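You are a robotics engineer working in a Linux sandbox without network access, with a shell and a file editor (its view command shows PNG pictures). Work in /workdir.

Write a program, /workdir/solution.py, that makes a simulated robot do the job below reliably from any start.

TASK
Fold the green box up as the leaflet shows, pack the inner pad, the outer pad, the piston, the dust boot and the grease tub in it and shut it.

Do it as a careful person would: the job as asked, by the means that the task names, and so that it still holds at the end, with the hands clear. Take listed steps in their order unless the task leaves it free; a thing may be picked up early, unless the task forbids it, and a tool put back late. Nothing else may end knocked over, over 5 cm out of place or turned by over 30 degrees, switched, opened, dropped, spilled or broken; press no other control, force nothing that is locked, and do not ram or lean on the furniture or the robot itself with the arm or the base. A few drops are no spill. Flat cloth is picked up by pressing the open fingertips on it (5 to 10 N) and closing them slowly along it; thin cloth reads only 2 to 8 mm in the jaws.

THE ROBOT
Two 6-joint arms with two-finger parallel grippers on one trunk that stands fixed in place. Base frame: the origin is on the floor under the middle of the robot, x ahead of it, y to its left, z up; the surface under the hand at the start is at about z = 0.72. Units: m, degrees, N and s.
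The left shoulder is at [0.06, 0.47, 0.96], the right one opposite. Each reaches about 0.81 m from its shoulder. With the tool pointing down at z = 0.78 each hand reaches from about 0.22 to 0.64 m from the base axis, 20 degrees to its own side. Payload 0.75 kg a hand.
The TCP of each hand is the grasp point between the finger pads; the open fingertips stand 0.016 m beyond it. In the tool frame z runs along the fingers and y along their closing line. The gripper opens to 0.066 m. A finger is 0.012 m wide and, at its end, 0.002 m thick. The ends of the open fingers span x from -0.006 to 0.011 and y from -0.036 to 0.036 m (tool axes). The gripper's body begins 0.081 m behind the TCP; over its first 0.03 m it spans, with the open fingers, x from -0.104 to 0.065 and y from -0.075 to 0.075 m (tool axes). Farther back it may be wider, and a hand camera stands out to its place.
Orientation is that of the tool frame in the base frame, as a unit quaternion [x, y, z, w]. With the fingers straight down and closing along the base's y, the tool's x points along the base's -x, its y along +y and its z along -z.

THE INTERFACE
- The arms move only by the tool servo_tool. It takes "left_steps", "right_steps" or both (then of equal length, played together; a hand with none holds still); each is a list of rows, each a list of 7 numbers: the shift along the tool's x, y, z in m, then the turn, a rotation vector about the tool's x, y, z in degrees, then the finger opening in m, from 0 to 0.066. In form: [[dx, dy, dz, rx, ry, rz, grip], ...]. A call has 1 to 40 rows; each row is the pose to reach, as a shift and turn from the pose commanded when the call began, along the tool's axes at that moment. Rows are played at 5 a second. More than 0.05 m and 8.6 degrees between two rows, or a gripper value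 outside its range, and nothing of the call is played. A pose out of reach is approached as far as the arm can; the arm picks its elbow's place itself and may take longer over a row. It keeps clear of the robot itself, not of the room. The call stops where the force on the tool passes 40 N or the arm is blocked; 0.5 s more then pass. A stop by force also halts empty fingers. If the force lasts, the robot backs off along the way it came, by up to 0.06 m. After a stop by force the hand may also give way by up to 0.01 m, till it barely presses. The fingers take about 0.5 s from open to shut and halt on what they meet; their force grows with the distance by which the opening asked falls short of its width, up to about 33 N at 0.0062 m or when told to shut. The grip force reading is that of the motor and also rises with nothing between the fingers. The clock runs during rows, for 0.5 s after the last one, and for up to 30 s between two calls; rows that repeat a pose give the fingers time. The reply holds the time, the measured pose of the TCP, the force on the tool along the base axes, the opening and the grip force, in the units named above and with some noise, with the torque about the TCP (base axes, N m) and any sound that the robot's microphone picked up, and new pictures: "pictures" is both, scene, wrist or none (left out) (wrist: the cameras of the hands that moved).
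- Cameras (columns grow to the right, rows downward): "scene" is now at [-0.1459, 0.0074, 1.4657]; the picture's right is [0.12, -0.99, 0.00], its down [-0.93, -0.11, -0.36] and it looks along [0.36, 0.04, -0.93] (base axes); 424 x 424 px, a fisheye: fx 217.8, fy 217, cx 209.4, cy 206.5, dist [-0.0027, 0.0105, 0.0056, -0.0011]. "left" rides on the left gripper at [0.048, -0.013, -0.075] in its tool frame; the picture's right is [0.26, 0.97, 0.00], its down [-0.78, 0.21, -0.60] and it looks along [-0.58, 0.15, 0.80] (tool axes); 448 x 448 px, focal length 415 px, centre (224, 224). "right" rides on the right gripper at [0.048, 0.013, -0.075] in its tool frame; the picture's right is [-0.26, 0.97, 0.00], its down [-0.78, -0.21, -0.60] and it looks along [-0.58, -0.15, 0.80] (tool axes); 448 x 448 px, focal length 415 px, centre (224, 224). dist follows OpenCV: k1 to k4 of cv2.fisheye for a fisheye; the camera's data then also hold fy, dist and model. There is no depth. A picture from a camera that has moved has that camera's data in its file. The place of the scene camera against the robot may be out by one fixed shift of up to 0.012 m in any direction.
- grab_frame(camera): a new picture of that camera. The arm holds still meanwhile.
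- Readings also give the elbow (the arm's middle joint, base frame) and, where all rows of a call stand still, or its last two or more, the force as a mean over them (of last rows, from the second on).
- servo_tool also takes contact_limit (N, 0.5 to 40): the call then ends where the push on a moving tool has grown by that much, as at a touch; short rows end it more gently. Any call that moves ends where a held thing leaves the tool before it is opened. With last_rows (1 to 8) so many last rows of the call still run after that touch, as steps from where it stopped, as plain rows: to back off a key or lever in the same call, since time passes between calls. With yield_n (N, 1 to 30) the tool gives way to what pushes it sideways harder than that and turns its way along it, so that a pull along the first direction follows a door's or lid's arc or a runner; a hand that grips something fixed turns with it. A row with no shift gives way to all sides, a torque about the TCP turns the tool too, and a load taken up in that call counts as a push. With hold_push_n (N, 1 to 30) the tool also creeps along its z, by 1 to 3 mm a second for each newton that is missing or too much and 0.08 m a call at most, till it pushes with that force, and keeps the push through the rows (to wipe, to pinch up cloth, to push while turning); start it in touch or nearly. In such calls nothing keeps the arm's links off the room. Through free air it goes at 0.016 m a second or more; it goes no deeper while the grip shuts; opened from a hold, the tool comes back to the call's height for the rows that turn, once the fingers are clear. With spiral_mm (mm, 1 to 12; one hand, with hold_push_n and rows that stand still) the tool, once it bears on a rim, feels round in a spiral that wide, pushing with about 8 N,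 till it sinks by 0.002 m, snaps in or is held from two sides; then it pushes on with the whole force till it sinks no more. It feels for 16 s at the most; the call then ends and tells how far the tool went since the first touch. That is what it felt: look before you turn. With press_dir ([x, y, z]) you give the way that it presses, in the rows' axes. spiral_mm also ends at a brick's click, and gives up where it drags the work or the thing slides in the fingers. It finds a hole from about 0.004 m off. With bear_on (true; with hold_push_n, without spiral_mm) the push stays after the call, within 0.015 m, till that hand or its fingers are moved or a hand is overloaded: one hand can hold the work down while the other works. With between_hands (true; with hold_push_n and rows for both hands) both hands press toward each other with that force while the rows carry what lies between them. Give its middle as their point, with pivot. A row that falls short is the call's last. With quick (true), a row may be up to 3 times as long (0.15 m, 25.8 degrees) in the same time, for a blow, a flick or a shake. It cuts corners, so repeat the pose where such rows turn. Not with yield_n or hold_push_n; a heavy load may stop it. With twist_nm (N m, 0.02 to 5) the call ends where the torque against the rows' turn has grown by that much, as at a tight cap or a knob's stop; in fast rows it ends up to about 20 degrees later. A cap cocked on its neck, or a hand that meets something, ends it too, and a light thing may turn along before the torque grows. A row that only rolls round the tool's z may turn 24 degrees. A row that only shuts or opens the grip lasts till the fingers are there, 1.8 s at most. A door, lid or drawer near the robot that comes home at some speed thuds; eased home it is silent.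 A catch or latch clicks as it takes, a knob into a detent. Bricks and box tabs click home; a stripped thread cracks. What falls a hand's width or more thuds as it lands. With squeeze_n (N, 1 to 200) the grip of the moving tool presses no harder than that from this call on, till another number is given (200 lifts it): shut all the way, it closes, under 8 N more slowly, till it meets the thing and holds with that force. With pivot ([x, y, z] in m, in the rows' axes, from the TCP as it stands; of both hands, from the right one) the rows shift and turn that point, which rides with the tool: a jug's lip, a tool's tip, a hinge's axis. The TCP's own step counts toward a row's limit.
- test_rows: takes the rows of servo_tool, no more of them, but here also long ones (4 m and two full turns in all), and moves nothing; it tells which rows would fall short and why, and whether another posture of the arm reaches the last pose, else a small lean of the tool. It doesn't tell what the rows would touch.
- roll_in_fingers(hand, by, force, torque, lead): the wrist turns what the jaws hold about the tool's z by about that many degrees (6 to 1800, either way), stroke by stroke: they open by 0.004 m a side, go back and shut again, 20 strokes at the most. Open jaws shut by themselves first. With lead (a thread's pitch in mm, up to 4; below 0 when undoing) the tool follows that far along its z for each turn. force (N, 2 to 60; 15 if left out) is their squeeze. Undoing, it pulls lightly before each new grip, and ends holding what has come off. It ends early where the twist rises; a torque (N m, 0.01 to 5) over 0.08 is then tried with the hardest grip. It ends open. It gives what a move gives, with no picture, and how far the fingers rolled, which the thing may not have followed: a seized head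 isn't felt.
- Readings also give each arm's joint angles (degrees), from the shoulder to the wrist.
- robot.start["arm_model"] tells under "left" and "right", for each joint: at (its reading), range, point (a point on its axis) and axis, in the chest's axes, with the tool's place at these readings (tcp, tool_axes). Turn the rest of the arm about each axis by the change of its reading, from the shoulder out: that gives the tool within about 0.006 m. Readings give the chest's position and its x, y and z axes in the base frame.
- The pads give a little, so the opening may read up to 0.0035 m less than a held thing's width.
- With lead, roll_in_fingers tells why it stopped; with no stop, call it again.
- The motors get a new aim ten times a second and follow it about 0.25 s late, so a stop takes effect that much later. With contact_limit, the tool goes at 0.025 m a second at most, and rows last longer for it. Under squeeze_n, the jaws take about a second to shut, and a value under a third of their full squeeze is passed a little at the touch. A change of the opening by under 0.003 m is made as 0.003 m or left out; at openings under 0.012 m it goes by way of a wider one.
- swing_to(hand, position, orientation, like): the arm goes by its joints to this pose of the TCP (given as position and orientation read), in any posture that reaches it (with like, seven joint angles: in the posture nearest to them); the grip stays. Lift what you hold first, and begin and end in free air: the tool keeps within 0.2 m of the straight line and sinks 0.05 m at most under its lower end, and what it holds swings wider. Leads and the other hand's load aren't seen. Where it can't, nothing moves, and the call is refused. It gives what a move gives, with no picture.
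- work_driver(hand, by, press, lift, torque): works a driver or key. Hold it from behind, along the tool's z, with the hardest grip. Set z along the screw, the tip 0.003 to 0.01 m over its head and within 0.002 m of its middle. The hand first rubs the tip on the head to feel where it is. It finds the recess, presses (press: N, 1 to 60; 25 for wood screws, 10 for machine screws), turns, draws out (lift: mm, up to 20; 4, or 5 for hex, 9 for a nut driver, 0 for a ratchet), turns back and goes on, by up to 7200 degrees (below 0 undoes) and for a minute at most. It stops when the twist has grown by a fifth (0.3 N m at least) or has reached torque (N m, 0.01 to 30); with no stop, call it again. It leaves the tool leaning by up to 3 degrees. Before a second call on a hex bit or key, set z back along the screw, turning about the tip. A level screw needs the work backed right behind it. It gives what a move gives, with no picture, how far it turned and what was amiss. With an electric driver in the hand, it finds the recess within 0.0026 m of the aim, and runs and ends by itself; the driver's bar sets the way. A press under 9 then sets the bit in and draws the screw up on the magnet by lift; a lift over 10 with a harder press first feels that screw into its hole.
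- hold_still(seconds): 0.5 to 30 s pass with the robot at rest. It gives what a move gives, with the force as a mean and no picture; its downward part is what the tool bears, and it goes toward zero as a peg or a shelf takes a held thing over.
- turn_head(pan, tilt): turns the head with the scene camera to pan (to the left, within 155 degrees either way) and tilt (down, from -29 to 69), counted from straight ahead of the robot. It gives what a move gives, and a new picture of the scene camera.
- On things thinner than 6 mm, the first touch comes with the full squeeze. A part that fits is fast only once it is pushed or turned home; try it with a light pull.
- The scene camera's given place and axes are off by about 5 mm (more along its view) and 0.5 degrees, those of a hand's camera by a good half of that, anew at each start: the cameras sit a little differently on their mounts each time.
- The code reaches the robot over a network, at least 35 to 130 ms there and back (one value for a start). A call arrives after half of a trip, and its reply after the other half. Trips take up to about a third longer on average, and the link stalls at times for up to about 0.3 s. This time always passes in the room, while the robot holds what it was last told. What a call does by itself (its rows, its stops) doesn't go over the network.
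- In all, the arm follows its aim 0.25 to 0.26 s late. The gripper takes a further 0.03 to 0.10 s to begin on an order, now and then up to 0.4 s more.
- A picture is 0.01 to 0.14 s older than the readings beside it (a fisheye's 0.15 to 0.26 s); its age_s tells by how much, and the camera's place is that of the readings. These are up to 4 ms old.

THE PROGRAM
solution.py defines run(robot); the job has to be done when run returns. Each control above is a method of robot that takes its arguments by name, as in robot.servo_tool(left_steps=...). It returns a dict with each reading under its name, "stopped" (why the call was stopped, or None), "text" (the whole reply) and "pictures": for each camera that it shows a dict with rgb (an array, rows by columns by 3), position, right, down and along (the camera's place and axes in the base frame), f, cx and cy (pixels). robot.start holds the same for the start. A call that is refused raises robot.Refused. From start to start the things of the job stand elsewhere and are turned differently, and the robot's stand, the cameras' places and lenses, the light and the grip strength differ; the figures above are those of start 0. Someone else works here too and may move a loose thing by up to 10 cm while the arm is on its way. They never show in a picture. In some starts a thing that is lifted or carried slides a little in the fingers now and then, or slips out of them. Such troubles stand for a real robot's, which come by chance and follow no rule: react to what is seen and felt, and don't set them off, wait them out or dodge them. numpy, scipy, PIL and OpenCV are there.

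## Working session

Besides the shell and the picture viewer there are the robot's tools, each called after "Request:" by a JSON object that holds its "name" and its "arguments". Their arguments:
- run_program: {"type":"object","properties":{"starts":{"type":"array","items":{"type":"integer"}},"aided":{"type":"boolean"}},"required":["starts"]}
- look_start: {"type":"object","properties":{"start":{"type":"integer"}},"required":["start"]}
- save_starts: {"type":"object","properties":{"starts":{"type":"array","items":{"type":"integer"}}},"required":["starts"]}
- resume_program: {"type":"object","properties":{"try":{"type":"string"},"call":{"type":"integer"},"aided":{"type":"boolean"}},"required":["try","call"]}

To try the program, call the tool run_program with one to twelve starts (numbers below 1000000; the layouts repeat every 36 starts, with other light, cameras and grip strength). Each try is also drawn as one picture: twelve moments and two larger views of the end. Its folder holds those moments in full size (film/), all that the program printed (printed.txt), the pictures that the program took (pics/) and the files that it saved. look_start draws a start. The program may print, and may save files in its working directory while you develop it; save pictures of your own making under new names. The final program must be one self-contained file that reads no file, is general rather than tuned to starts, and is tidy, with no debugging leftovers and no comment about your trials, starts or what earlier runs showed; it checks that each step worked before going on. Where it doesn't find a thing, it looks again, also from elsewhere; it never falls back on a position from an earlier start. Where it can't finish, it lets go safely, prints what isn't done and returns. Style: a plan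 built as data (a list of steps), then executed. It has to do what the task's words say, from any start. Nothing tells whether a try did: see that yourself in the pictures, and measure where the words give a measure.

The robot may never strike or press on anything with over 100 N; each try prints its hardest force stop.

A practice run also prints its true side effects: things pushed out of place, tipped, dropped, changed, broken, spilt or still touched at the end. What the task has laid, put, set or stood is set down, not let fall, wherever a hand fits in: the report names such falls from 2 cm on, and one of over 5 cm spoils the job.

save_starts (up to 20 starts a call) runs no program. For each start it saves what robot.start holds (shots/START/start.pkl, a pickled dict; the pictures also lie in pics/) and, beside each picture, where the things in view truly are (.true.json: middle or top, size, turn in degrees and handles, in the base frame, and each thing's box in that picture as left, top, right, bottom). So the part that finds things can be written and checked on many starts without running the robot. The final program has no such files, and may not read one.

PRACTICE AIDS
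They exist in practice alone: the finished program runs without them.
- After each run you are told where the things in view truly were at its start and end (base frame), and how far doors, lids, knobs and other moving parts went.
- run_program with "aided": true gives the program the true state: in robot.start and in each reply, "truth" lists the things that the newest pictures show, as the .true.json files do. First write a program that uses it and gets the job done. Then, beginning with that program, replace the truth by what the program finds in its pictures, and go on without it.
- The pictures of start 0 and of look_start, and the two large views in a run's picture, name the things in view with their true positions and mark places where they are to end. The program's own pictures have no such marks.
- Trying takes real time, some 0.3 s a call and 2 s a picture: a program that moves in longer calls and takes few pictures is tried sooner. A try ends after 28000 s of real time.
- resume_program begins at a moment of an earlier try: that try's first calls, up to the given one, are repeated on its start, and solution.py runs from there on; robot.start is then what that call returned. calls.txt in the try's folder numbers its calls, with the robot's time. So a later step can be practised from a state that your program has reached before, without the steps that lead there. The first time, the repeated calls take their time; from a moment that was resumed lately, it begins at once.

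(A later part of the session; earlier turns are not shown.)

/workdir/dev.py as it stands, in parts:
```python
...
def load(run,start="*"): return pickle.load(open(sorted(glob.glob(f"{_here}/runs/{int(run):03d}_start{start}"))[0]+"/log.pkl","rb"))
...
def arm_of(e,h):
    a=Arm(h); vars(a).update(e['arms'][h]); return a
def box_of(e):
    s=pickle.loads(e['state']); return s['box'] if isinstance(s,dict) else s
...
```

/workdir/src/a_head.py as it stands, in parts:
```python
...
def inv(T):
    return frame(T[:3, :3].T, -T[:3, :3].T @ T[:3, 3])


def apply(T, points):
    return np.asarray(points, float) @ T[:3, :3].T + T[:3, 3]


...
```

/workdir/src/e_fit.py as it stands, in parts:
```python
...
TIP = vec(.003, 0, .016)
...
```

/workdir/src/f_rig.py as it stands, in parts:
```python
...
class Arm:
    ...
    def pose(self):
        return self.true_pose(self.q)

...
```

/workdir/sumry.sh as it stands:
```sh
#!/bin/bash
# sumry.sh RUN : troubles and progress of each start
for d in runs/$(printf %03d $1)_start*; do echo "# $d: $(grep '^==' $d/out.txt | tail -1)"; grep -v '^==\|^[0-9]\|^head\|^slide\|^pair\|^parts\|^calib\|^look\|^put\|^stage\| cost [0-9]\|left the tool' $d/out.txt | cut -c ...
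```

Request:
{"name": "run_program", "arguments": {"starts": [0,20,21,2,17,14,26,5,9], "aided": true}}

```text
start 0: the program ran to its end; ended at 2335 s after 932 calls; force stops 1, the hardest at 40 N; side effects: none; picture: runs/070_start0/film.png
truly, at the start (base frame, m): green box middle [0.376, 0.179, 0.721], turned -1.0 degrees; inner pad middle [0.486, -0.064, 0.728], turned 117.0 degrees; green box inside top [0.376, 0.181, 0.723], turned -1.0 degrees; outer pad middle [0.583, -0.132, 0.728], turned 77.0 degrees; piston middle [0.508, -0.175, 0.733], turned 29.0 degrees; dust boot middle [0.361, -0.133, 0.728], turned -50.0 degrees; grease tub middle [0.39, -0.053, 0.732], turned -138.0 degrees; green box left side middle [0.251, 0.18, 0.721], turned to 0.0 degrees (shut 90.0, open 0.0); green box front wall middle [0.375, 0.078, 0.721], turned to -0.0 degrees (shut 90.0, open 0.0); green box left front ear middle [0.25, 0.078, 0.721], turned to -0.0 degrees (shut 90.0, open 0.0); green box wall top middle [0.375, 0.051, 0.721], turned to -0.0 degrees (shut 90.0, open 0.0); green box inner wall middle [0.374, 0.024, 0.721], turned to -0.0 degrees (shut 90.0, open 0.0); green box back wall middle [0.378, 0.28, 0.721], turned to -0.0 degrees (shut 90.0, open 0.0); green box left back ear middle [0.252, 0.281, 0.721], turned to 0.0 degrees (shut 90.0, open 0.0); coolant outlet middle [0.283, -0.273, 0.749], turned -90.0 degrees; green box right side middle [0.502, 0.177, 0.721], turned to 0.0 degrees (shut 90.0, open 0.0)
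truly, at the end (base frame, m): green box middle [0.351, 0.004, 0.721], turned 1.0 degrees; inner pad middle [0.309, -0.013, 0.731], turned 1.0 degrees; green box inside top [0.351, 0.005, 0.723], turned 1.0 degrees; outer pad middle [0.318, 0.046, 0.731], turned -178.0 degrees; piston middle [0.419, 0.012, 0.736], turned 47.0 degrees; dust boot middle [0.389, -0.027, 0.731], turned -32.0 degrees; grease tub middle [0.386, 0.03, 0.735], turned 13.0 degrees; new thermostat middle [0.368, -0.443, 0.745], turned -90.0 degrees; scrap tray middle [0.378, -0.593, 0.735], turned -90.0 degrees; rusty thermostat middle [0.498, -0.443, 0.745], turned -90.0 degrees; green box lid flap middle [0.345, 0.281, 0.739], turned to 60.9 degrees (shut 90.0, open 0.0); coolant outlet middle [0.283, -0.273, 0.749], turned -90.0 degrees; green box right lid wing middle [0.443, 0.205, 0.74], turned to 93.1 degrees (shut 90.0, open 0.0); green box left lid wing middle [0.25, 0.201, 0.74], turned to 88.8 degrees (shut 90.0, open 0.0); green box lid middle [0.347, 0.2, 0.722], turned to -0.2 degrees (shut 90.0, open 0.0)
truly, parts that move: green box left side turns from 90 (shut) to 0 (open) degrees: 0 at the start, 0 to 156.3 on the way, 89.6 at the end; green box front wall turns from 90 (shut) to 0 (open) degrees: -0 at the start, -0.1 to 90.6 on the way, 89.5 at the end; green box left front ear turns from 90 (shut) to 0 (open) degrees: -0 at the start, -64 to 167.9 on the way, 89.6 at the end; green box wall top turns from 90 (shut) to 0 (open) degrees: -0 at the start, -0.2 to 98.1 on the way, 82 at the end; green box inner wall turns from 90 (shut) to 0 (open) degrees: -0 at the start, -0 to 110 on the way, 97.1 at the end; green box back wall turns from 90 (shut) to 0 (open) degrees: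 -0 at the start, -0.1 to 0.4 on the way, 0.1 at the end; green box left back ear turns from 90 (shut) to 0 (open) degrees: 0 at the start, -64 to 172 on the way, 85.5 at the end; green box right side turns from 90 (shut) to 0 (open) degrees: 0 at the start, 0 to 150.4 on the way, 89.3 at the end
step 25

start 20: the program ran to its end; ended at 2523 s after 1026 calls; force stops 2, the hardest at 40 N; side effects: none; picture: runs/070_start20/film.png
truly, at the start (base frame, m): green box middle [0.334, 0.239, 0.721], turned -18.0 degrees; inner pad middle [0.44, -0.136, 0.728], turned 130.0 degrees; green box inside top [0.335, 0.241, 0.723], turned -18.0 degrees; outer pad middle [0.302, -0.078, 0.728], turned 172.0 degrees; piston middle [0.575, -0.109, 0.733], turned 167.0 degrees; dust boot middle [0.291, -0.154, 0.728], turned -20.0 degrees; grease tub middle [0.443, -0.044, 0.732], turned 170.0 degrees; green box right front ear middle [0.422, 0.103, 0.721], turned to -0.0 degrees (shut 90.0, open 0.0); green box right side middle [0.454, 0.2, 0.721], turned to 0.0 degrees (shut 90.0, open 0.0); green box front wall middle [0.303, 0.143, 0.721], turned to -0.0 degrees (shut 90.0, open 0.0); green box wall top middle [0.295, 0.117, 0.721], turned to -0.0 degrees (shut 90.0, open 0.0); green box inner wall middle [0.286, 0.092, 0.721], turned to -0.0 degrees (shut 90.0, open 0.0); green box right back ear middle [0.485, 0.296, 0.721], turned to 0.0 degrees (shut 90.0, open 0.0); green box back wall middle [0.365, 0.335, 0.721], turned to -0.0 degrees (shut 90.0, open 0.0); green box left side middle [0.215, 0.278, 0.721], turned to 0.0 degrees (shut 90.0, open 0.0); green box left back ear middle [0.246, 0.373, 0.721], turned to 0.0 degrees (shut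 90.0, open 0.0)
truly, at the end (base frame, m): green box middle [0.346, 0.01, 0.721], turned 0.0 degrees; inner pad middle [0.302, -0.01, 0.731], turned -179.0 degrees; green box inside top [0.346, 0.011, 0.723], turned 0.0 degrees; outer pad middle [0.311, 0.048, 0.731], turned 1.0 degrees; piston middle [0.413, 0.014, 0.736], turned 151.0 degrees; dust boot middle [0.384, -0.031, 0.731], turned -22.0 degrees; grease tub middle [0.379, 0.043, 0.735], turned 149.0 degrees; new thermostat middle [0.318, -0.443, 0.745], turned -90.0 degrees; rusty thermostat middle [0.448, -0.443, 0.745], turned -90.0 degrees; scrap tray middle [0.328, -0.593, 0.735], turned -90.0 degrees; green box lid flap middle [0.348, 0.288, 0.738], turned to 57.2 degrees (shut 90.0, open 0.0); coolant outlet middle [0.233, -0.273, 0.749], turned -90.0 degrees; green box left lid wing middle [0.251, 0.21, 0.74], turned to 90.2 degrees (shut 90.0, open 0.0); leaflet middle [0.687, -0.433, 0.853], turned -90.0 degrees; green box right lid wing middle [0.446, 0.208, 0.74], turned to 87.0 degrees (shut 90.0, open 0.0); green box lid middle [0.348, 0.206, 0.721], turned to -0.0 degrees (shut 90.0, open 0.0)
truly, parts that move: green box right front ear turns from 90 (shut) to 0 (open) degrees: -0 at the start, -68.8 to 172 on the way, 89.6 at the end; green box right side turns from 90 (shut) to 0 (open) degrees: 0 at the start, 0 to 158 on the way, 89.9 at the end; green box front wall turns from 90 (shut) to 0 (open) degrees: -0 at the start, -0 to 90.6 on the way, 89.5 at the end; green box wall top turns from 90 (shut) to 0 (open) degrees: -0 at the start, -0.2 to 98.7 on the way, 80.6 at the end; green box inner wall turns from 90 (shut) to 0 (open) degrees: -0 at the start, -0 to 110.1 on the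 way, 98.4 at the end; green box right back ear turns from 90 (shut) to 0 (open) degrees: 0 at the start, -68.7 to 172 on the way, 88.7 at the end; green box back wall turns from 90 (shut) to 0 (open) degrees: -0 at the start, -0.1 to 0.5 on the way, 0 at the end; green box left side turns from 90 (shut) to 0 (open) degrees: 0 at the start, 0 to 154.4 on the way, 89.9 at the end
step 25

start 21: the program ran to its end; ended at 207 s after 100 calls; force stops 0; side effects: none; picture: runs/070_start21/film.png
truly, at the start (base frame, m): green box middle [0.317, 0.207, 0.721], turned 55.0 degrees; inner pad middle [0.435, -0.105, 0.728], turned 59.0 degrees; green box inside top [0.316, 0.208, 0.723], turned 55.0 degrees; outer pad middle [0.472, 0.026, 0.728], turned 56.0 degrees; piston middle [0.339, -0.025, 0.733], turned 12.0 degrees; dust boot middle [0.626, 0.191, 0.728], turned 27.0 degrees; grease tub middle [0.652, 0.109, 0.732], turned -2.0 degrees; green box right side middle [0.388, 0.311, 0.721], turned to 0.0 degrees (shut 90.0, open 0.0); green box right back ear middle [0.306, 0.368, 0.721], turned to 0.0 degrees (shut 90.0, open 0.0); leaflet middle [0.513, 0.493, 0.853], turned -47.0 degrees; green box right front ear middle [0.473, 0.253, 0.721], turned to -0.0 degrees (shut 90.0, open 0.0); green box back wall middle [0.234, 0.265, 0.721], turned to -0.0 degrees (shut 90.0, open 0.0); green box left front ear middle [0.33, 0.046, 0.721], turned to -0.0 degrees (shut 90.0, open 0.0); green box front wall middle [0.4, 0.15, 0.721], turned to -0.0 degrees (shut 90.0, open 0.0); green box right lid wing middle [0.219, 0.416, 0.721], turned to 0.0 degrees (shut 90.0, open 0.0); green box wall top middle [0.423, 0.135, 0.721], turned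 to -0.0 degrees (shut 90.0, open 0.0)
truly, at the end (base frame, m): green box middle [0.317, 0.207, 0.721], turned 55.0 degrees; inner pad middle [0.551, -0.278, 0.728], turned -44.0 degrees; green box inside top [0.316, 0.208, 0.723], turned 55.0 degrees; outer pad middle [0.472, 0.026, 0.728], turned 56.0 degrees; piston middle [0.339, -0.025, 0.733], turned 12.0 degrees; dust boot middle [0.626, 0.191, 0.728], turned 27.0 degrees; grease tub middle [0.652, 0.109, 0.732], turned -2.0 degrees; leaflet middle [0.513, 0.493, 0.853], turned -47.0 degrees; green box right back ear middle [0.306, 0.368, 0.721], turned to 0.0 degrees (shut 90.0, open 0.0); green box right lid wing middle [0.219, 0.416, 0.721], turned to 0.0 degrees (shut 90.0, open 0.0); green box right side middle [0.388, 0.311, 0.721], turned to 0.0 degrees (shut 90.0, open 0.0); green box back wall middle [0.234, 0.265, 0.721], turned to -0.0 degrees (shut 90.0, open 0.0); green box lid middle [0.156, 0.319, 0.721], turned to 0.0 degrees (shut 90.0, open 0.0); green box right front ear middle [0.473, 0.253, 0.721], turned to -0.0 degrees (shut 90.0, open 0.0)
truly, parts that move: green box right side turns from 90 (shut) to 0 (open) degrees: 0 at the start, 0 to 0 on the way, 0 at the end; green box right back ear turns from 90 (shut) to 0 (open) degrees: 0 at the start, 0 to 0 on the way, 0 at the end; green box right front ear turns from 90 (shut) to 0 (open) degrees: -0 at the start, -0 to -0 on the way, -0 at the end; green box back wall turns from 90 (shut) to 0 (open) degrees: -0 at the start, -0 to -0 on the way, -0 at the end; green box left front ear turns from 90 (shut) to 0 (open) degrees: -0 at the start, -0 to -0 on the way, -0 at the end; green box front wall turns from 90 (shut) to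 0 (open) degrees: -0 at the start, -0 to -0 on the way, -0 at the end; green box right lid wing turns from 90 (shut) to 0 (open) degrees: 0 at the start, 0 to 0 on the way, 0 at the end; green box wall top turns from 90 (shut) to 0 (open) degrees: -0 at the start, -0 to -0 on the way, -0 at the end
step 4

start 2: the program ran to its end; ended at 195 s after 83 calls; force stops 0; side effects: none; picture: runs/070_start2/film.png
truly, at the start (base frame, m): green box middle [0.308, 0.183, 0.721], turned 51.0 degrees; inner pad middle [0.478, -0.069, 0.728], turned 57.0 degrees; green box inside top [0.306, 0.184, 0.723], turned 51.0 degrees; outer pad middle [0.608, 0.072, 0.728], turned 152.0 degrees; piston middle [0.592, -0.079, 0.733], turned -5.0 degrees; dust boot middle [0.515, -0.148, 0.728], turned -23.0 degrees; grease tub middle [0.533, 0.032, 0.732], turned -35.0 degrees; green box right side middle [0.388, 0.28, 0.721], turned to 0.0 degrees (shut 90.0, open 0.0); green box front wall middle [0.386, 0.119, 0.721], turned to -0.0 degrees (shut 90.0, open 0.0); green box right front ear middle [0.467, 0.214, 0.721], turned to -0.0 degrees (shut 90.0, open 0.0); green box wall top middle [0.407, 0.101, 0.721], turned to -0.0 degrees (shut 90.0, open 0.0); green box back wall middle [0.23, 0.247, 0.721], turned to -0.0 degrees (shut 90.0, open 0.0); green box inner wall middle [0.427, 0.084, 0.721], turned to -0.0 degrees (shut 90.0, open 0.0); green box right back ear middle [0.31, 0.343, 0.721], turned to 0.0 degrees (shut 90.0, open 0.0); green box left side middle [0.228, 0.086, 0.721], turned to 0.0 degrees (shut 90.0, open 0.0); green box left front ear middle [0.307, 0.021, 0.721], turned to -0.0 degrees (shut 90.0, open 0.0)
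truly, at the end (base frame, m): green box middle [0.308, 0.183, 0.721], turned 51.0 degrees; inner pad middle [0.547, -0.231, 0.728], turned -45.0 degrees; green box inside top [0.306, 0.184, 0.723], turned 51.0 degrees; outer pad middle [0.608, 0.072, 0.728], turned 152.0 degrees; piston middle [0.592, -0.079, 0.733], turned -5.0 degrees; dust boot middle [0.515, -0.148, 0.728], turned -23.0 degrees; grease tub middle [0.533, 0.032, 0.732], turned -35.0 degrees; green box right lid wing middle [0.227, 0.398, 0.721], turned to 0.0 degrees (shut 90.0, open 0.0); green box right back ear middle [0.31, 0.343, 0.721], turned to 0.0 degrees (shut 90.0, open 0.0); green box right side middle [0.388, 0.28, 0.721], turned to 0.0 degrees (shut 90.0, open 0.0); green box lid middle [0.156, 0.307, 0.721], turned to 0.0 degrees (shut 90.0, open 0.0); green box back wall middle [0.23, 0.247, 0.721], turned to -0.0 degrees (shut 90.0, open 0.0); leaflet middle [0.64, 0.36, 0.853], turned -56.0 degrees; green box right front ear middle [0.467, 0.214, 0.721], turned to -0.0 degrees (shut 90.0, open 0.0)
truly, parts that move: green box right side turns from 90 (shut) to 0 (open) degrees: 0 at the start, 0 to 0 on the way, 0 at the end; green box front wall turns from 90 (shut) to 0 (open) degrees: -0 at the start, -0 to -0 on the way, -0 at the end; green box right front ear turns from 90 (shut) to 0 (open) degrees: -0 at the start, -0 to -0 on the way, -0 at the end; green box wall top turns from 90 (shut) to 0 (open) degrees: -0 at the start, -0 to -0 on the way, -0 at the end; green box back wall turns from 90 (shut) to 0 (open) degrees: -0 at the start, -0 to -0 on the way, -0 at the end; green box inner wall turns from 90 (shut) to 0 (open) degrees: -0 at the start, -0 to -0 on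 the way, -0 at the end; green box right back ear turns from 90 (shut) to 0 (open) degrees: 0 at the start, 0 to 0 on the way, 0 at the end; green box left side turns from 90 (shut) to 0 (open) degrees: 0 at the start, 0 to 0 on the way, 0 at the end
step 6

start 17: the program ran to its end; ended at 2292 s after 922 calls; force stops 1, the hardest at 40 N; side effects: none; picture: runs/070_start17/film.png
truly, at the start (base frame, m): green box middle [0.433, 0.109, 0.721], turned -3.0 degrees; inner pad middle [0.274, -0.047, 0.728], turned 151.0 degrees; green box inside top [0.433, 0.111, 0.723], turned -3.0 degrees; outer pad middle [0.416, -0.133, 0.728], turned 27.0 degrees; piston middle [0.252, -0.162, 0.733], turned 159.0 degrees; dust boot middle [0.59, -0.194, 0.728], turned 90.0 degrees; grease tub middle [0.508, -0.15, 0.732], turned -98.0 degrees; coolant outlet middle [0.283, -0.273, 0.749], turned -90.0 degrees; rusty thermostat middle [0.498, -0.443, 0.745], turned -90.0 degrees; new thermostat middle [0.368, -0.443, 0.745], turned -90.0 degrees; green box left side middle [0.307, 0.116, 0.721], turned to 0.0 degrees (shut 90.0, open 0.0); green box left back ear middle [0.313, 0.216, 0.721], turned to 0.0 degrees (shut 90.0, open 0.0); green box left front ear middle [0.303, 0.013, 0.721], turned to -0.0 degrees (shut 90.0, open 0.0); green box back wall middle [0.438, 0.21, 0.721], turned to -0.0 degrees (shut 90.0, open 0.0); green box front wall middle [0.428, 0.009, 0.721], turned to -0.0 degrees (shut 90.0, open 0.0); green box left lid wing middle [0.328, 0.314, 0.721], turned to 0.0 degrees (shut 90.0, open 0.0)
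truly, at the end (base frame, m): green box middle [0.346, 0.002, 0.721], turned 0.0 degrees; inner pad middle [0.301, -0.016, 0.731], turned -180.0 degrees; green box inside top [0.346, 0.003, 0.723], turned 0.0 degrees; outer pad middle [0.311, 0.043, 0.731], turned 0.0 degrees; piston middle [0.414, 0.006, 0.736], turned -66.0 degrees; dust boot middle [0.383, -0.034, 0.731], turned 151.0 degrees; grease tub middle [0.377, 0.028, 0.735], turned -180.0 degrees; new thermostat middle [0.368, -0.443, 0.745], turned -90.0 degrees; scrap tray middle [0.378, -0.593, 0.735], turned -90.0 degrees; rusty thermostat middle [0.498, -0.443, 0.745], turned -90.0 degrees; green box lid flap middle [0.347, 0.279, 0.738], turned to 58.9 degrees (shut 90.0, open 0.0); coolant outlet middle [0.283, -0.273, 0.749], turned -90.0 degrees; green box left lid wing middle [0.249, 0.201, 0.74], turned to 89.1 degrees (shut 90.0, open 0.0); green box right lid wing middle [0.443, 0.201, 0.74], turned to 92.9 degrees (shut 90.0, open 0.0); green box lid middle [0.347, 0.198, 0.722], turned to -0.1 degrees (shut 90.0, open 0.0)
truly, parts that move: green box left side turns from 90 (shut) to 0 (open) degrees: 0 at the start, 0 to 155.9 on the way, 90.5 at the end; green box left back ear turns from 90 (shut) to 0 (open) degrees: 0 at the start, -62.6 to 172 on the way, 88.2 at the end; green box left front ear turns from 90 (shut) to 0 (open) degrees: -0 at the start, -62.6 to 172 on the way, 89.6 at the end; green box back wall turns from 90 (shut) to 0 (open) degrees: -0 at the start, -0.3 to 0.3 on the way, 0.1 at the end; green box front wall turns from 90 (shut) to 0 (open) degrees: -0 at the start, -0.1 to 90.7 on the way, 89.4 at the end; green box left lid wing turns from 90 (shut) to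 0 (open) degrees: 0 at the start, 0 to 151.4 on the way, 89.1 at the end; green box lid flap turns from 90 (shut) to 0 (open) degrees: 0 at the start, 0 to 118.3 on the way, 58.9 at the end; green box inner wall turns from 90 (shut) to 0 (open) degrees: -0 at the start, -0 to 110 on the way, 95.3 at the end
step 25

start 14: the program ran to its end; ended at 2331 s after 957 calls; force stops 3, the hardest at 40 N; side effects: none; picture: runs/070_start14/film.png
truly, at the start (base frame, m): green box middle [0.341, 0.208, 0.721], turned 23.0 degrees; inner pad middle [0.295, -0.036, 0.728], turned -35.0 degrees; green box inside top [0.341, 0.21, 0.723], turned 23.0 degrees; outer pad middle [0.274, -0.145, 0.728], turned 151.0 degrees; piston middle [0.382, -0.102, 0.733], turned -122.0 degrees; dust boot middle [0.515, -0.146, 0.728], turned -156.0 degrees; grease tub middle [0.512, -0.05, 0.732], turned -131.0 degrees; green box front wall middle [0.38, 0.115, 0.721], turned to -0.0 degrees (shut 90.0, open 0.0); green box wall top middle [0.391, 0.09, 0.721], turned to -0.0 degrees (shut 90.0, open 0.0); green box inner wall middle [0.401, 0.065, 0.721], turned to -0.0 degrees (shut 90.0, open 0.0); green box right front ear middle [0.497, 0.162, 0.721], turned to -0.0 degrees (shut 90.0, open 0.0); green box right side middle [0.458, 0.257, 0.721], turned to 0.0 degrees (shut 90.0, open 0.0); green box left front ear middle [0.265, 0.066, 0.721], turned to -0.0 degrees (shut 90.0, open 0.0); green box left side middle [0.225, 0.16, 0.721], turned to 0.0 degrees (shut 90.0, open 0.0); green box back wall middle [0.303, 0.302, 0.721], turned to -0.0 degrees (shut 90.0, open 0.0); green box right back ear middle [0.419, 0.349, 0.721], turned to 0.0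 degrees (shut 90.0, open 0.0)
truly, at the end (base frame, m): green box middle [0.342, 0.008, 0.721], turned 1.0 degrees; inner pad middle [0.298, -0.009, 0.731], turned 1.0 degrees; green box inside top [0.342, 0.01, 0.723], turned 1.0 degrees; outer pad middle [0.309, 0.05, 0.731], turned 0.0 degrees; piston middle [0.415, 0.014, 0.736], turned 14.0 degrees; dust boot middle [0.383, -0.025, 0.731], turned 6.0 degrees; grease tub middle [0.38, 0.035, 0.735], turned -115.0 degrees; new thermostat middle [0.368, -0.443, 0.745], turned -90.0 degrees; scrap tray middle [0.378, -0.593, 0.735], turned -90.0 degrees; rusty thermostat middle [0.498, -0.443, 0.745], turned -90.0 degrees; green box lid flap middle [0.339, 0.285, 0.739], turned to 61.5 degrees (shut 90.0, open 0.0); coolant outlet middle [0.283, -0.273, 0.749], turned -90.0 degrees; green box left lid wing middle [0.243, 0.207, 0.74], turned to 91.5 degrees (shut 90.0, open 0.0); green box right lid wing middle [0.435, 0.209, 0.74], turned to 94.5 degrees (shut 90.0, open 0.0); green box lid middle [0.34, 0.205, 0.722], turned to -0.1 degrees (shut 90.0, open 0.0)
truly, parts that move: green box front wall turns from 90 (shut) to 0 (open) degrees: -0 at the start, -0.1 to 90.6 on the way, 89.5 at the end; green box wall top turns from 90 (shut) to 0 (open) degrees: -0 at the start, -0.1 to 98.9 on the way, 80.3 at the end; green box inner wall turns from 90 (shut) to 0 (open) degrees: -0 at the start, -0 to 109.9 on the way, 98.7 at the end; green box right front ear turns from 90 (shut) to 0 (open) degrees: -0 at the start, -72.1 to 172 on the way, 89.6 at the end; green box right side turns from 90 (shut) to 0 (open) degrees: 0 at the start, 0 to 159 on the way, 90.5 at the end; green box left front ear turns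 from 90 (shut) to 0 (open) degrees: -0 at the start, -69.3 to 172 on the way, 89.6 at the end; green box left side turns from 90 (shut) to 0 (open) degrees: 0 at the start, 0 to 157.9 on the way, 90.7 at the end; green box back wall turns from 90 (shut) to 0 (open) degrees: -0 at the start, -0.2 to 0.3 on the way, 0.1 at the end
step 25

start 26: the program ran to its end; ended at 2457 s after 1018 calls; force stops 4, the hardest at 40 N; side effects: none; picture: runs/070_start26/film.png
truly, at the start (base frame, m): green box middle [0.415, 0.071, 0.721], turned 20.0 degrees; inner pad middle [0.282, -0.202, 0.728], turned 12.0 degrees; green box inside top [0.415, 0.073, 0.723], turned 20.0 degrees; outer pad middle [0.421, -0.19, 0.728], turned -144.0 degrees; piston middle [0.598, -0.168, 0.733], turned -131.0 degrees; dust boot middle [0.516, -0.147, 0.728], turned 152.0 degrees; grease tub middle [0.586, -0.07, 0.732], turned 179.0 degrees; rusty thermostat middle [0.498, -0.543, 0.745], turned -90.0 degrees; coolant outlet middle [0.283, -0.373, 0.749], turned -90.0 degrees; new thermostat middle [0.368, -0.543, 0.745], turned -90.0 degrees; green box back wall middle [0.38, 0.166, 0.721], turned to -0.0 degrees (shut 90.0, open 0.0); green box left back ear middle [0.263, 0.122, 0.721], turned to 0.0 degrees (shut 90.0, open 0.0); leaflet middle [0.736, -0.533, 0.853], turned -90.0 degrees; green box left side middle [0.298, 0.028, 0.721], turned to 0.0 degrees (shut 90.0, open 0.0); green box inner wall middle [0.469, -0.074, 0.721], turned to -0.0 degrees (shut 90.0, open 0.0); green box left lid wing middle [0.238, 0.218, 0.721], turned to 0.0 degrees (shut 90.0, open 0.0)
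truly, at the end (base frame, m): green box middle [0.347, 0.014, 0.721], turned 1.0 degrees; inner pad middle [0.304, -0.002, 0.731], turned 1.0 degrees; green box inside top [0.347, 0.015, 0.723], turned 1.0 degrees; outer pad middle [0.316, 0.057, 0.731], turned -179.0 degrees; piston middle [0.417, 0.023, 0.736], turned -175.0 degrees; dust boot middle [0.389, -0.017, 0.731], turned -43.0 degrees; grease tub middle [0.384, 0.055, 0.735], turned 180.0 degrees; new thermostat middle [0.368, -0.543, 0.745], turned -90.0 degrees; coolant outlet middle [0.283, -0.373, 0.749], turned -90.0 degrees; rusty thermostat middle [0.498, -0.543, 0.745], turned -90.0 degrees; green box lid flap middle [0.343, 0.29, 0.739], turned to 62.2 degrees (shut 90.0, open 0.0); scrap tray middle [0.378, -0.693, 0.735], turned -90.0 degrees; green box left lid wing middle [0.249, 0.212, 0.74], turned to 95.2 degrees (shut 90.0, open 0.0); green box right lid wing middle [0.439, 0.214, 0.74], turned to 97.2 degrees (shut 90.0, open 0.0); green box lid middle [0.344, 0.21, 0.722], turned to -0.2 degrees (shut 90.0, open 0.0)
truly, parts that move: green box back wall turns from 90 (shut) to 0 (open) degrees: -0 at the start, -0.1 to 5.3 on the way, 0.2 at the end; green box left back ear turns from 90 (shut) to 0 (open) degrees: 0 at the start, -72.5 to 172 on the way, 86.3 at the end; green box left side turns from 90 (shut) to 0 (open) degrees: 0 at the start, 0 to 159 on the way, 91 at the end; green box inner wall turns from 90 (shut) to 0 (open) degrees: -0 at the start, -0 to 110.6 on the way, 98 at the end; green box left lid wing turns from 90 (shut) to 0 (open) degrees: 0 at the start, 0 to 160.9 on the way, 95.2 at the end; green box lid flap turns from 90 (shut) to 0 (open) degrees: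 0 at the start, 0 to 124.3 on the way, 62.2 at the end; green box right lid wing turns from 90 (shut) to 0 (open) degrees: 0 at the start, 0 to 164.6 on the way, 97.2 at the end; green box wall top turns from 90 (shut) to 0 (open) degrees: -0 at the start, -0.2 to 97.5 on the way, 81 at the end
step 25

start 5: the program ran to its end; ended at 2374 s after 934 calls; force stops 1, the hardest at 40 N; side effects: none; picture: runs/070_start5/film.png
truly, at the start (base frame, m): green box middle [0.43, 0.157, 0.722], turned 2.0 degrees; inner pad middle [0.307, -0.028, 0.728], turned -6.0 degrees; green box inside top [0.43, 0.158, 0.723], turned 2.0 degrees; outer pad middle [0.424, -0.049, 0.728], turned -14.0 degrees; piston middle [0.248, -0.169, 0.733], turned -22.0 degrees; dust boot middle [0.389, -0.126, 0.728], turned -58.0 degrees; grease tub middle [0.604, -0.173, 0.732], turned 155.0 degrees; green box front wall middle [0.434, 0.056, 0.722], turned to -0.0 degrees (shut 90.0, open 0.0); green box wall top middle [0.435, 0.029, 0.721], turned to 0.0 degrees (shut 90.0, open 0.0); green box inner wall middle [0.436, 0.002, 0.721], turned to 0.0 degrees (shut 90.0, open 0.0); green box left side middle [0.305, 0.152, 0.722], turned to 0.0 degrees (shut 90.0, open 0.0); green box left front ear middle [0.308, 0.05, 0.722], turned to 0.0 degrees (shut 90.0, open 0.0); green box back wall middle [0.426, 0.257, 0.721], turned to -0.0 degrees (shut 90.0, open 0.0); green box right side middle [0.556, 0.161, 0.722], turned to 0.0 degrees (shut 90.0, open 0.0); green box right front ear middle [0.559, 0.059, 0.722], turned to -0.0 degrees (shut 90.0, open 0.0); coolant outlet middle [0.283, -0.273, 0.749], turned -90.0 degrees
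truly, at the end (base frame, m): green box middle [0.345, 0.008, 0.721], turned 1.0 degrees; inner pad middle [0.301, -0.012, 0.731], turned 0.0 degrees; green box inside top [0.345, 0.01, 0.723], turned 1.0 degrees; outer pad middle [0.313, 0.049, 0.731], turned 3.0 degrees; piston middle [0.414, 0.012, 0.736], turned 100.0 degrees; dust boot middle [0.382, -0.029, 0.731], turned -42.0 degrees; grease tub middle [0.381, 0.048, 0.735], turned 171.0 degrees; new thermostat middle [0.368, -0.443, 0.745], turned -90.0 degrees; scrap tray middle [0.378, -0.593, 0.735], turned -90.0 degrees; rusty thermostat middle [0.498, -0.443, 0.745], turned -90.0 degrees; green box lid flap middle [0.342, 0.285, 0.739], turned to 62.8 degrees (shut 90.0, open 0.0); coolant outlet middle [0.283, -0.273, 0.749], turned -90.0 degrees; green box left lid wing middle [0.247, 0.206, 0.74], turned to 92.4 degrees (shut 90.0, open 0.0); green box right lid wing middle [0.438, 0.209, 0.74], turned to 95.2 degrees (shut 90.0, open 0.0); green box lid middle [0.343, 0.205, 0.722], turned to -0.2 degrees (shut 90.0, open 0.0)
truly, parts that move: green box front wall turns from 90 (shut) to 0 (open) degrees: -0 at the start, -0.1 to 90.7 on the way, 89.5 at the end; green box wall top turns from 90 (shut) to 0 (open) degrees: 0 at the start, -0.3 to 98.7 on the way, 81.2 at the end; green box inner wall turns from 90 (shut) to 0 (open) degrees: 0 at the start, 0 to 110.5 on the way, 97.8 at the end; green box left side turns from 90 (shut) to 0 (open) degrees: 0 at the start, 0 to 158.1 on the way, 90.8 at the end; green box left front ear turns from 90 (shut) to 0 (open) degrees: 0 at the start, -69.7 to 172 on the way, 90.9 at the end; green box back wall turns from 90 (shut) to 0 (open) degrees: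 -0 at the start, -0.1 to 0.4 on the way, 0.2 at the end; green box right side turns from 90 (shut) to 0 (open) degrees: 0 at the start, 0 to 159.2 on the way, 90.7 at the end; green box right front ear turns from 90 (shut) to 0 (open) degrees: -0 at the start, -73.2 to 172 on the way, 90.9 at the end
step 25

start 9: the program ran to its end; ended at 2364 s after 951 calls; force stops 2, the hardest at 40 N; side effects: none; picture: runs/070_start9/film.png
truly, at the start (base frame, m): green box middle [0.37, 0.196, 0.721], turned -15.0 degrees; inner pad middle [0.373, -0.104, 0.728], turned 6.0 degrees; green box inside top [0.37, 0.197, 0.723], turned -15.0 degrees; outer pad middle [0.523, -0.178, 0.728], turned -45.0 degrees; piston middle [0.288, -0.119, 0.733], turned -91.0 degrees; dust boot middle [0.56, 0.099, 0.728], turned 62.0 degrees; grease tub middle [0.547, -0.06, 0.732], turned 162.0 degrees; green box front wall middle [0.344, 0.098, 0.721], turned to -0.0 degrees (shut 90.0, open 0.0); green box right side middle [0.491, 0.164, 0.721], turned to 0.0 degrees (shut 90.0, open 0.0); green box wall top middle [0.337, 0.072, 0.721], turned to -0.0 degrees (shut 90.0, open 0.0); green box back wall middle [0.395, 0.293, 0.721], turned to -0.0 degrees (shut 90.0, open 0.0); green box right front ear middle [0.465, 0.065, 0.721], turned to -0.0 degrees (shut 90.0, open 0.0); green box inner wall middle [0.331, 0.046, 0.721], turned to -0.0 degrees (shut 90.0, open 0.0); green box left side middle [0.248, 0.227, 0.721], turned to 0.0 degrees (shut 90.0, open 0.0); green box right back ear middle [0.516, 0.261, 0.721], turned to 0.0 degrees (shut 90.0, open 0.0); green box left front ear middle [0.222, 0.128, 0.721], turned to -0.0 degrees (shut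 90.0, open 0.0)
truly, at the end (base frame, m): green box middle [0.342, 0.006, 0.721], turned 0.0 degrees; inner pad middle [0.297, -0.012, 0.731], turned 0.0 degrees; green box inside top [0.342, 0.008, 0.723], turned 0.0 degrees; outer pad middle [0.311, 0.049, 0.731], turned -180.0 degrees; piston middle [0.412, 0.009, 0.736], turned 45.0 degrees; dust boot middle [0.38, -0.021, 0.731], turned -30.0 degrees; grease tub middle [0.377, 0.035, 0.735], turned -109.0 degrees; new thermostat middle [0.368, -0.443, 0.745], turned -90.0 degrees; scrap tray middle [0.378, -0.593, 0.735], turned -90.0 degrees; rusty thermostat middle [0.498, -0.443, 0.745], turned -90.0 degrees; green box lid flap middle [0.342, 0.284, 0.738], turned to 59.4 degrees (shut 90.0, open 0.0); coolant outlet middle [0.283, -0.273, 0.749], turned -90.0 degrees; green box left lid wing middle [0.246, 0.206, 0.74], turned to 92.4 degrees (shut 90.0, open 0.0); green box right lid wing middle [0.438, 0.206, 0.74], turned to 95.1 degrees (shut 90.0, open 0.0); green box lid middle [0.342, 0.203, 0.722], turned to -0.1 degrees (shut 90.0, open 0.0)
truly, parts that move: green box front wall turns from 90 (shut) to 0 (open) degrees: -0 at the start, -0.1 to 90.7 on the way, 89.5 at the end; green box right side turns from 90 (shut) to 0 (open) degrees: 0 at the start, 0 to 159.1 on the way, 90.8 at the end; green box wall top turns from 90 (shut) to 0 (open) degrees: -0 at the start, -0.2 to 98.9 on the way, 79.8 at the end; green box back wall turns from 90 (shut) to 0 (open) degrees: -0 at the start, -0.2 to 0.6 on the way, 0.1 at the end; green box right front ear turns from 90 (shut) to 0 (open) degrees: -0 at the start, -72.5 to 172 on the way, 89.6 at the end; green box inner wall turns from 90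 (shut) to 0 (open) degrees: -0 at the start, -0 to 110.7 on the way, 99.2 at the end; green box left side turns from 90 (shut) to 0 (open) degrees: 0 at the start, 0 to 159 on the way, 91 at the end; green box right back ear turns from 90 (shut) to 0 (open) degrees: 0 at the start, -72.4 to 172 on the way, 90.9 at the end
step 25
```

```bash
cd /workdir; ./sumry.sh 70 100; sed -n '/== 25/,$p' runs/070_start0/out.txt | cut -c1-170 | head -24
```

```text
# runs/070_start0: == 25 shut the lid | call 891 t 2185
      1 clear the piston out of the way: the piston is not between the fingers
      1 stopped: stopped in row 2 (right hand): the force on the tool passed its limit at 40 N 
      6 shut the lid: it does not stay shut
      1 GAVE UP
# runs/070_start14: == 25 shut the lid | call 917 t 2181
      1 stopped: stopped in row 11 (left hand): the force on the tool passed its limit at 40 N 
      1 fold the right side up: the box does not slide
      1 stopped: stopped in row 16 (left hand): the force on the tool passed its limit at 40 N 
      1 fold the right side up: the box does not slide
      1 stopped: stopped in row 25 (left hand): the force on the tool passed its limit at 40 N 
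      1 fold the left lid wing up: the box does not slide
      5 shut the lid: it does not stay shut
      1 no way to slide right
      1 shut the lid: it does not stay shut
      1 GAVE UP
# runs/070_start17: == 25 shut the lid | call 882 t 2144
      1 clear the grease tub out of the way: the grease tub is not between the fingers
      1 stopped: stopped in row 11 (left hand): the force on the tool passed its limit at 40 N 
      1 fold the left lid wing up: the box does not slide
      6 shut the lid: it does not stay shut
      1 GAVE UP
# runs/070_start2: == 6 clear the dust boot out of the way | call 81 t 183
      1 clear the inner pad out of the way: the inner pad is not between the fingers
      6 clear the dust boot out of the way: no hand can move the dust boot
      1 GAVE UP
# runs/070_start20: == 25 shut the lid | call 983 t 2372
      1 stopped: stopped in row 14 (left hand): the force on the tool passed its limit at 40 N 
      1 fold the right side up: the box does not slide
      1 stopped: stopped in row 11 (left hand): the force on the tool passed its limit at 40 N 
      1 fold the right side up: the box does not slide
      1 pack the piston: the right hand finds no free way
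      6 shut the lid: it does not stay shut
      1 GAVE UP
# runs/070_start21: == 4 clear the outer pad out of the way | call 95 t 196
      6 clear the outer pad out of the way: the left hand finds no free way
      1 GAVE UP
# runs/070_start26: == 25 shut the lid | call 975 t 2305
      1 stopped: stopped in row 10 (left hand): the force on the tool passed its limit at 40 N 
      1 fold the left side up: the box does not slide
      1 stopped: stopped in row 2 (left hand): the force on the tool passed its limit at 40 N 
      1 stopped: stopped in row 11 (left hand): the force on the tool passed its limit at 40 N 
      1 fold the left lid wing up: the box does not slide
      1 stopped: stopped in row 1 (right hand): the force on the tool passed its limit at 40 N 
      1 pack the outer pad: the outer pad is not between the fingers
      6 shut the lid: it does not stay shut
      1 GAVE UP
# runs/070_start5: == 25 shut the lid | call 885 t 2210
      1 stopped: stopped in row 10 (left hand): the force on the tool passed its limit at 40 N 
      1 fold the left side up: the box does not slide
      1 pack the outer pad: the outer pad is not between the fingers
      6 shut the lid: it does not stay shut
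      1 GAVE UP
# runs/070_start9: == 25 shut the lid | call 911 t 2219
      1 stopped: stopped in row 15 (left hand): the force on the tool passed its limit at 40 N 
      1 fold the left lid wing up: the box does not slide
      1 stopped: stopped in row 1 (left hand): the force on the tool passed its limit at 40 N 
      6 shut the lid: it does not stay shut
      1 GAVE UP
== 25 shut the lid | call 679 t 1424
681  fit 211 0.78 moved 0 1 -0.4 err -7 2 -0.2 back -1(-99) | flap 56(60)
pair cost 2.14 right [-0.    0.71 -0.71]
head 0.66 205 206 0.98 13
lid left [-0.09 -0.77 -0.64] cost 0.63 slack 17 gap 21 q [  -0.   26.  132.   64.   55. -149.]
689 hook_stroke tip 2 308 83.9 miss 1.7 0.0 0.2 F 11 -2 -9 w 0.0 g 26 | flap 60.9 | 348 -10 721 y0 t0
691  fit 202 0.85 moved 0 -2 0.3 err -7 -0 0.2 back -0(0) | 
lid left [-0.08 -0.77 -0.64] cost 0.54 slack 16 gap 20 q [  -0.   26.  132.   65.   54. -150.]
694 hook_stroke tip 2 307 83.7 miss 1.8 -1.0 0.1 F 10 -2 -10 w 0.0 g 24 |  | 348 -10 721 y0 t0
696  fit 201 0.85 moved 0 -0 0.1 err -7 -1 0.2 back 0(0) | 
lid left [-0.08 -0.77 -0.64] cost 0.54 slack 16 gap 20 q [  -0.   26.  132.   65.   54. -150.]
699 hook_stroke tip 2 306 84.2 miss 2.0 -1.5 0.6 F 10 -2 -10 w 0.0 g 23 |  | 348 -9 721 y0 t0
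701  fit 208 0.87 moved -0 1 0.0 err -7 -1 0.1 back -1(0) | 
lid left [-0.08 -0.77 -0.64] cost 0.54 slack 16 gap 21 q [   0.   26.  132.   65.   54. -149.]
704 hook_stroke tip 0 306 83.7 miss 0.2 -0.7 -0.0 F 11 -2 -12 w 0.0 g 25 |  | 348 -9 721 y0 t0
706  fit 203 0.86 moved 1 0 0.1 err -7 -1 0.1 back -1(0) | 
lid left [-0.08 -0.77 -0.64] cost 0.54 slack 16 gap 20 q [  -0.   26.  132.   65.   54. -150.]
709 hook_stroke tip 1 307 84.4 miss 1.4 -1.0 0.8 F 10 -2 -11 w 0.0 g 26 |  | 348 -9 721 y0 t0
711  fit 208 0.87 moved -1 0 -0.0 err -7 -1 0.2 back -0(0) | 
lid left [-0.08 -0.77 -0.64] cost 0.54 slack 16 gap 20 q [  -0.   26.  132.   65.   54. -150.]
714 hook_stroke tip 1 307 84.3 miss 1.0 -1.2 0.7 F 10 -3 -10 w 0.0 g 25 |  | 348 -8 721 y0 t0
shut the lid: it does not stay shut
head 0.6 89 93 0.90 6
721  fit 204 0.82 moved 1 3 0.1 err -7 2 0.3 back -8(0) | fearL 85(90)
```

```bash
cd /workdir; grep -c "does not slide" runs/069_start*/printed.txt | tr '\n' ' '; grep -h "^stage" runs/070_start{2,21,5,9,14,17}/out.txt | tr '\n' ' ' | sed 's/stage//g; s/cost//g'; echo; python3 - <<'EOF'
import sys; sys.path.insert(0,'/workdir')
from dev import *
for s in (14,17,20,26,5,9):
    L=[e for e in load(70,s) if 'reply' in e]
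    for k,e in enumerate(L):
        st=e['reply'].get('stopped')
        if st and 'force' in st:
            h='left' if 'left' in st[:40] else 'right'; a=arm_of(e,h); p=arm_of(L[k-1],h); B=box_of(e)
            print(s,e['n'],'step',pickle.loads(e['state']).get('step'),st[11:30],'tip',apply(a.pose,TIP).round(3),'before',apply(p.pose,TIP).round(3),'box',(apply(inv(B)@a.pose,TIP)*1000).round(),'z',a.pose[:3,2].round(2),'F',a.force.round(), 'q',a.q.round())
EOF
for s in 0 5 9 14 17 20 26; do echo "# $s: $(grep -c 'left \[.*cost' runs/070_start$s/out.txt) $(grep -h '^[0-9]* *fit.* \(side.\|wing.\|flap\) [-0-9]*(' runs/070_start$s/out.txt | sed 's/|.*//' | grep -o '\(side.\|wing.\|flap\) [-0-9]*([-0-9]*)?*' | tr '\n' ' ' | cut -c1-420)"; done
```

```text
runs/069_start0/printed.txt:0 runs/069_start10/printed.txt:0 runs/069_start14/printed.txt:0 runs/069_start17/printed.txt:0 runs/069_start20/printed.txt:1 runs/069_start26/printed.txt:0 runs/069_start3/printed.txt:0 runs/069_start34/printed.txt:0  side [0.36 0.11]  4.5  ears [0.417 0.06 ]  4.5  front [0.376 0.032]  6.1  wings [ 0.397 -0.067]  7.3  lid [ 0.368 -0.01 ]  5.1  side [0.36 0.11]  4.5  ears [0.417 0.06 ]  4.5  front [0.32 0.06]  4.5  wings [ 0.397 -0.095]  4.5  lid [ 0.34 -0.01]  4.5  side [0.36 0.11]  4.5  ears [0.417 0.06 ]  4.5  front [0.32  0.074]  4.8  wings [ 0.397 -0.095]  4.7  lid [ 0.34 -0.01]  4.5  side [0.36 0.11]  4.5  ears [0.417 0.06 ]  4.5  front [0.306 0.074]  4.9  wings [ 0.397 -0.095]  4.7  lid [ 0.34 -0.01]  4.5  side [0.374 0.124]  5.0  ears [0.417 0.06 ]  4.5  front [0.32 0.06]  4.7  wings [ 0.397 -0.095]  4.5  lid [ 0.34 -0.01]  4.5  side [0.36 0.11]  4.5  ears [0.417 0.06 ]  4.5  front [0.292 0.088]  5.3  wings [ 0.397 -0.095]  4.7  lid [ 0.34 -0.01]  4.5 
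14 136 step 8 row 11 (left hand): tip [0.307 0.298 0.723] before [0.302 0.305 0.788] box [ 2. 94.  3.] z [ 0. -0. -1.] F [10. -7.  2.] q [ 34.  24. 131.   2.  25.  -1.]
14 150 step 8 row 16 (left hand): tip [0.373 0.353 0.723] before [0.327 0.39  0.788] box [ 80. 130.   3.] z [ 0.  0. -1.] F [10. -5. -0.] q [ 20.  27. 124.   2.  29.   1.]
14 447 step 17 row 25 (left hand): tip [0.387 0.111 0.724] before [0.325 0.241 0.789] box [64. 50.  4.] z [ 0.  0. -1.] F [  8. -11.   2.] q [47. 45. 84.  2. 51.  4.]
17 392 step 17 row 11 (left hand): tip [0.309 0.258 0.722] before [0.304 0.267 0.79 ] box [  6. 172.   2.] z [-0.  0. -1.] F [ 9. -9.  0.] q [ 41.  26. 125.  -0.  26.  -5.]
20 131 step 8 row 14 (left hand): tip [0.381 0.382 0.722] before [0.386 0.408 0.791] box [  1. 152.   2.] z [-0.01 -0.01 -1.  ] F [ 2. -3.  2.] q [ 15.  27. 124.  -1.  28.  -7.]
20 147 step 8 row 11 (left hand): tip [0.381 0.377 0.722] before [0.38  0.385 0.79 ] box [ -0. 173.   2.] z [-0.01  0.   -1.  ] F [ 2. -3. -0.] q [ 16.  27. 124.  -2.  29.  -9.]
26 192 step 9 row 10 (left hand): tip [0.35  0.287 0.724] before [0.341 0.289 0.789] box [  4. 176.   4.] z [ 0.  0. -1.] F [ 9. -5. -0.] q [ 35.  27. 123.  -7.  28.  -0.]
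26 228 step 9 row 2 (left hand):  tip [0.304 0.108 0.74 ] before [0.305 0.109 0.737] box [-117.   49.   20.] z [-0.46  0.01 -0.89] F [-3.  4.  4.] q [ 49.  48.  80.  14.  71. -53.]
26 441 step 17 row 11 (left hand): tip [0.328 0.229 0.724] before [0.327 0.236 0.79 ] box [  4. 175.   4.] z [ 0.   -0.01 -1.  ] F [ 8. -8. -1.] q [ 44.  29. 119.  -7.  30.  -4.]
26 651 step 21 row 1 (right hand): tip [ 0.459 -0.234  0.737] before [ 0.459 -0.234  0.736] box [ 121. -222.   17.] z [-0.15  0.01 -0.99] F [-5. -2. -1.] q [27. 45. 82.  8. 60. 26.]
5 172 step 9 row 10 (left hand): tip [0.345 0.291 0.724] before [0.343 0.294 0.79 ] box [  2. 178.   4.] z [-0.  0. -1.] F [ 6. -3.  0.] q [ 32.  27. 123.  -0.  30.  -3.]
9 421 step 17 row 15 (left hand): tip [0.343 0.207 0.723] before [0.321 0.252 0.79 ] box [ 26. 137.   3.] z [-0. -0. -1.] F [  9. -10.   1.] q [ 43.  32. 112.   1.  34.  -4.]
9 557 step 19 row 1 (left hand):  tip [0.459 0.185 0.736] before [0.459 0.182 0.733] box [ 61. 279.  16.] z [ 0.12  0.36 -0.92] F [-3.  2.  5.] q [ 44.  51.  73. -21.  66.  52.]
# 0: 48 sideR -0(0) sideR 9(10) sideR 89(88) sideL -1(0) sideL 13(13) sideL 92(92) sideL 81(81) sideL 92(92) sideR 79(78) sideR 79(78) sideR 89(89) wingL 0(1) wingL 15(14) wingL 89(90) wingR -0(1) wingR 14(11) wingR 94(94) flap 1(0) flap 14(13) flap 61(61) 
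# 5: 48 sideR -1(0) sideR 10(10) sideR 93(93) sideL -0(0) sideL 12(12) sideL 93(94) sideL 83(82) sideL 92(92) sideR 82(81) sideR 92(92) wingL -0(1) wingL 12(12) wingL 93(93) wingR -1(0) wingR 8(10) wingR 96(96) flap 0(0) flap 13(14) flap 63(63) 
# 9: 48 sideR -0(0) sideR 9(10) sideR 93(92) sideL 0(0) sideL 13(14) sideL 94(94) sideL 82(82) sideL 92(92) sideR 80(80) sideR 92(92) wingL 0(0) wingL 11(12) wingL 92(93) wingR 1(1) wingR 10(11) wingR 96(96) flap 1(0) flap 12(11) flap 60(59) 
# 14: 49 sideR 0(0) sideR 10(10) sideR 92(92) sideL 0(0) sideL 12(13) sideL 93(93) sideL 82(81) sideL 93(92) sideR 81(80) sideR 92(92) wingL 1(1) wingL 11(11) wingL 92(92) wingR -0(1) wingR 7(0)? wingR -0(0) wingR 9(6) wingR 95(95) flap 1(1) flap 11(11) flap 62(62) 
# 17: 48 sideR -0(0) sideR 9(10) sideR 92(92) sideL -1(0) sideL 14(14) sideL 92(92) sideL 82(82) sideL 92(92) sideR 80(80) sideR 92(92) wingL 1(0) wingL 13(13) wingL 89(90) wingR -1(1) wingR 9(10) wingR 93(94) flap 1(1) flap 13(12) flap 59(59) 
# 20: 48 sideR 1(0) sideR 6(6) sideR 91(91) sideL -0(0) sideL 13(13) sideL 91(91) sideL 83(83) sideL 92(92) sideR 80(79) sideR 80(79) sideR 92(91) wingL 0(0) wingL 12(12) wingL 90(91) wingR -1(1) wingR 14(10) wingR 70(88)? wingR 88(88) flap 1(0) flap 11(11) flap 57(57) 
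# 26: 48 sideR -1(0) sideR 9(9) sideR 93(93) sideL 0(0) sideL 13(12) sideL 94(94) sideL 83(82) sideL 92(92) sideR 81(80) sideR 92(92) wingL 2(1) wingL 12(13) wingL 95(96) wingR 2(1) wingR 10(10) wingR 99(98) flap 1(1) flap 9(11) flap 63(62) 
```

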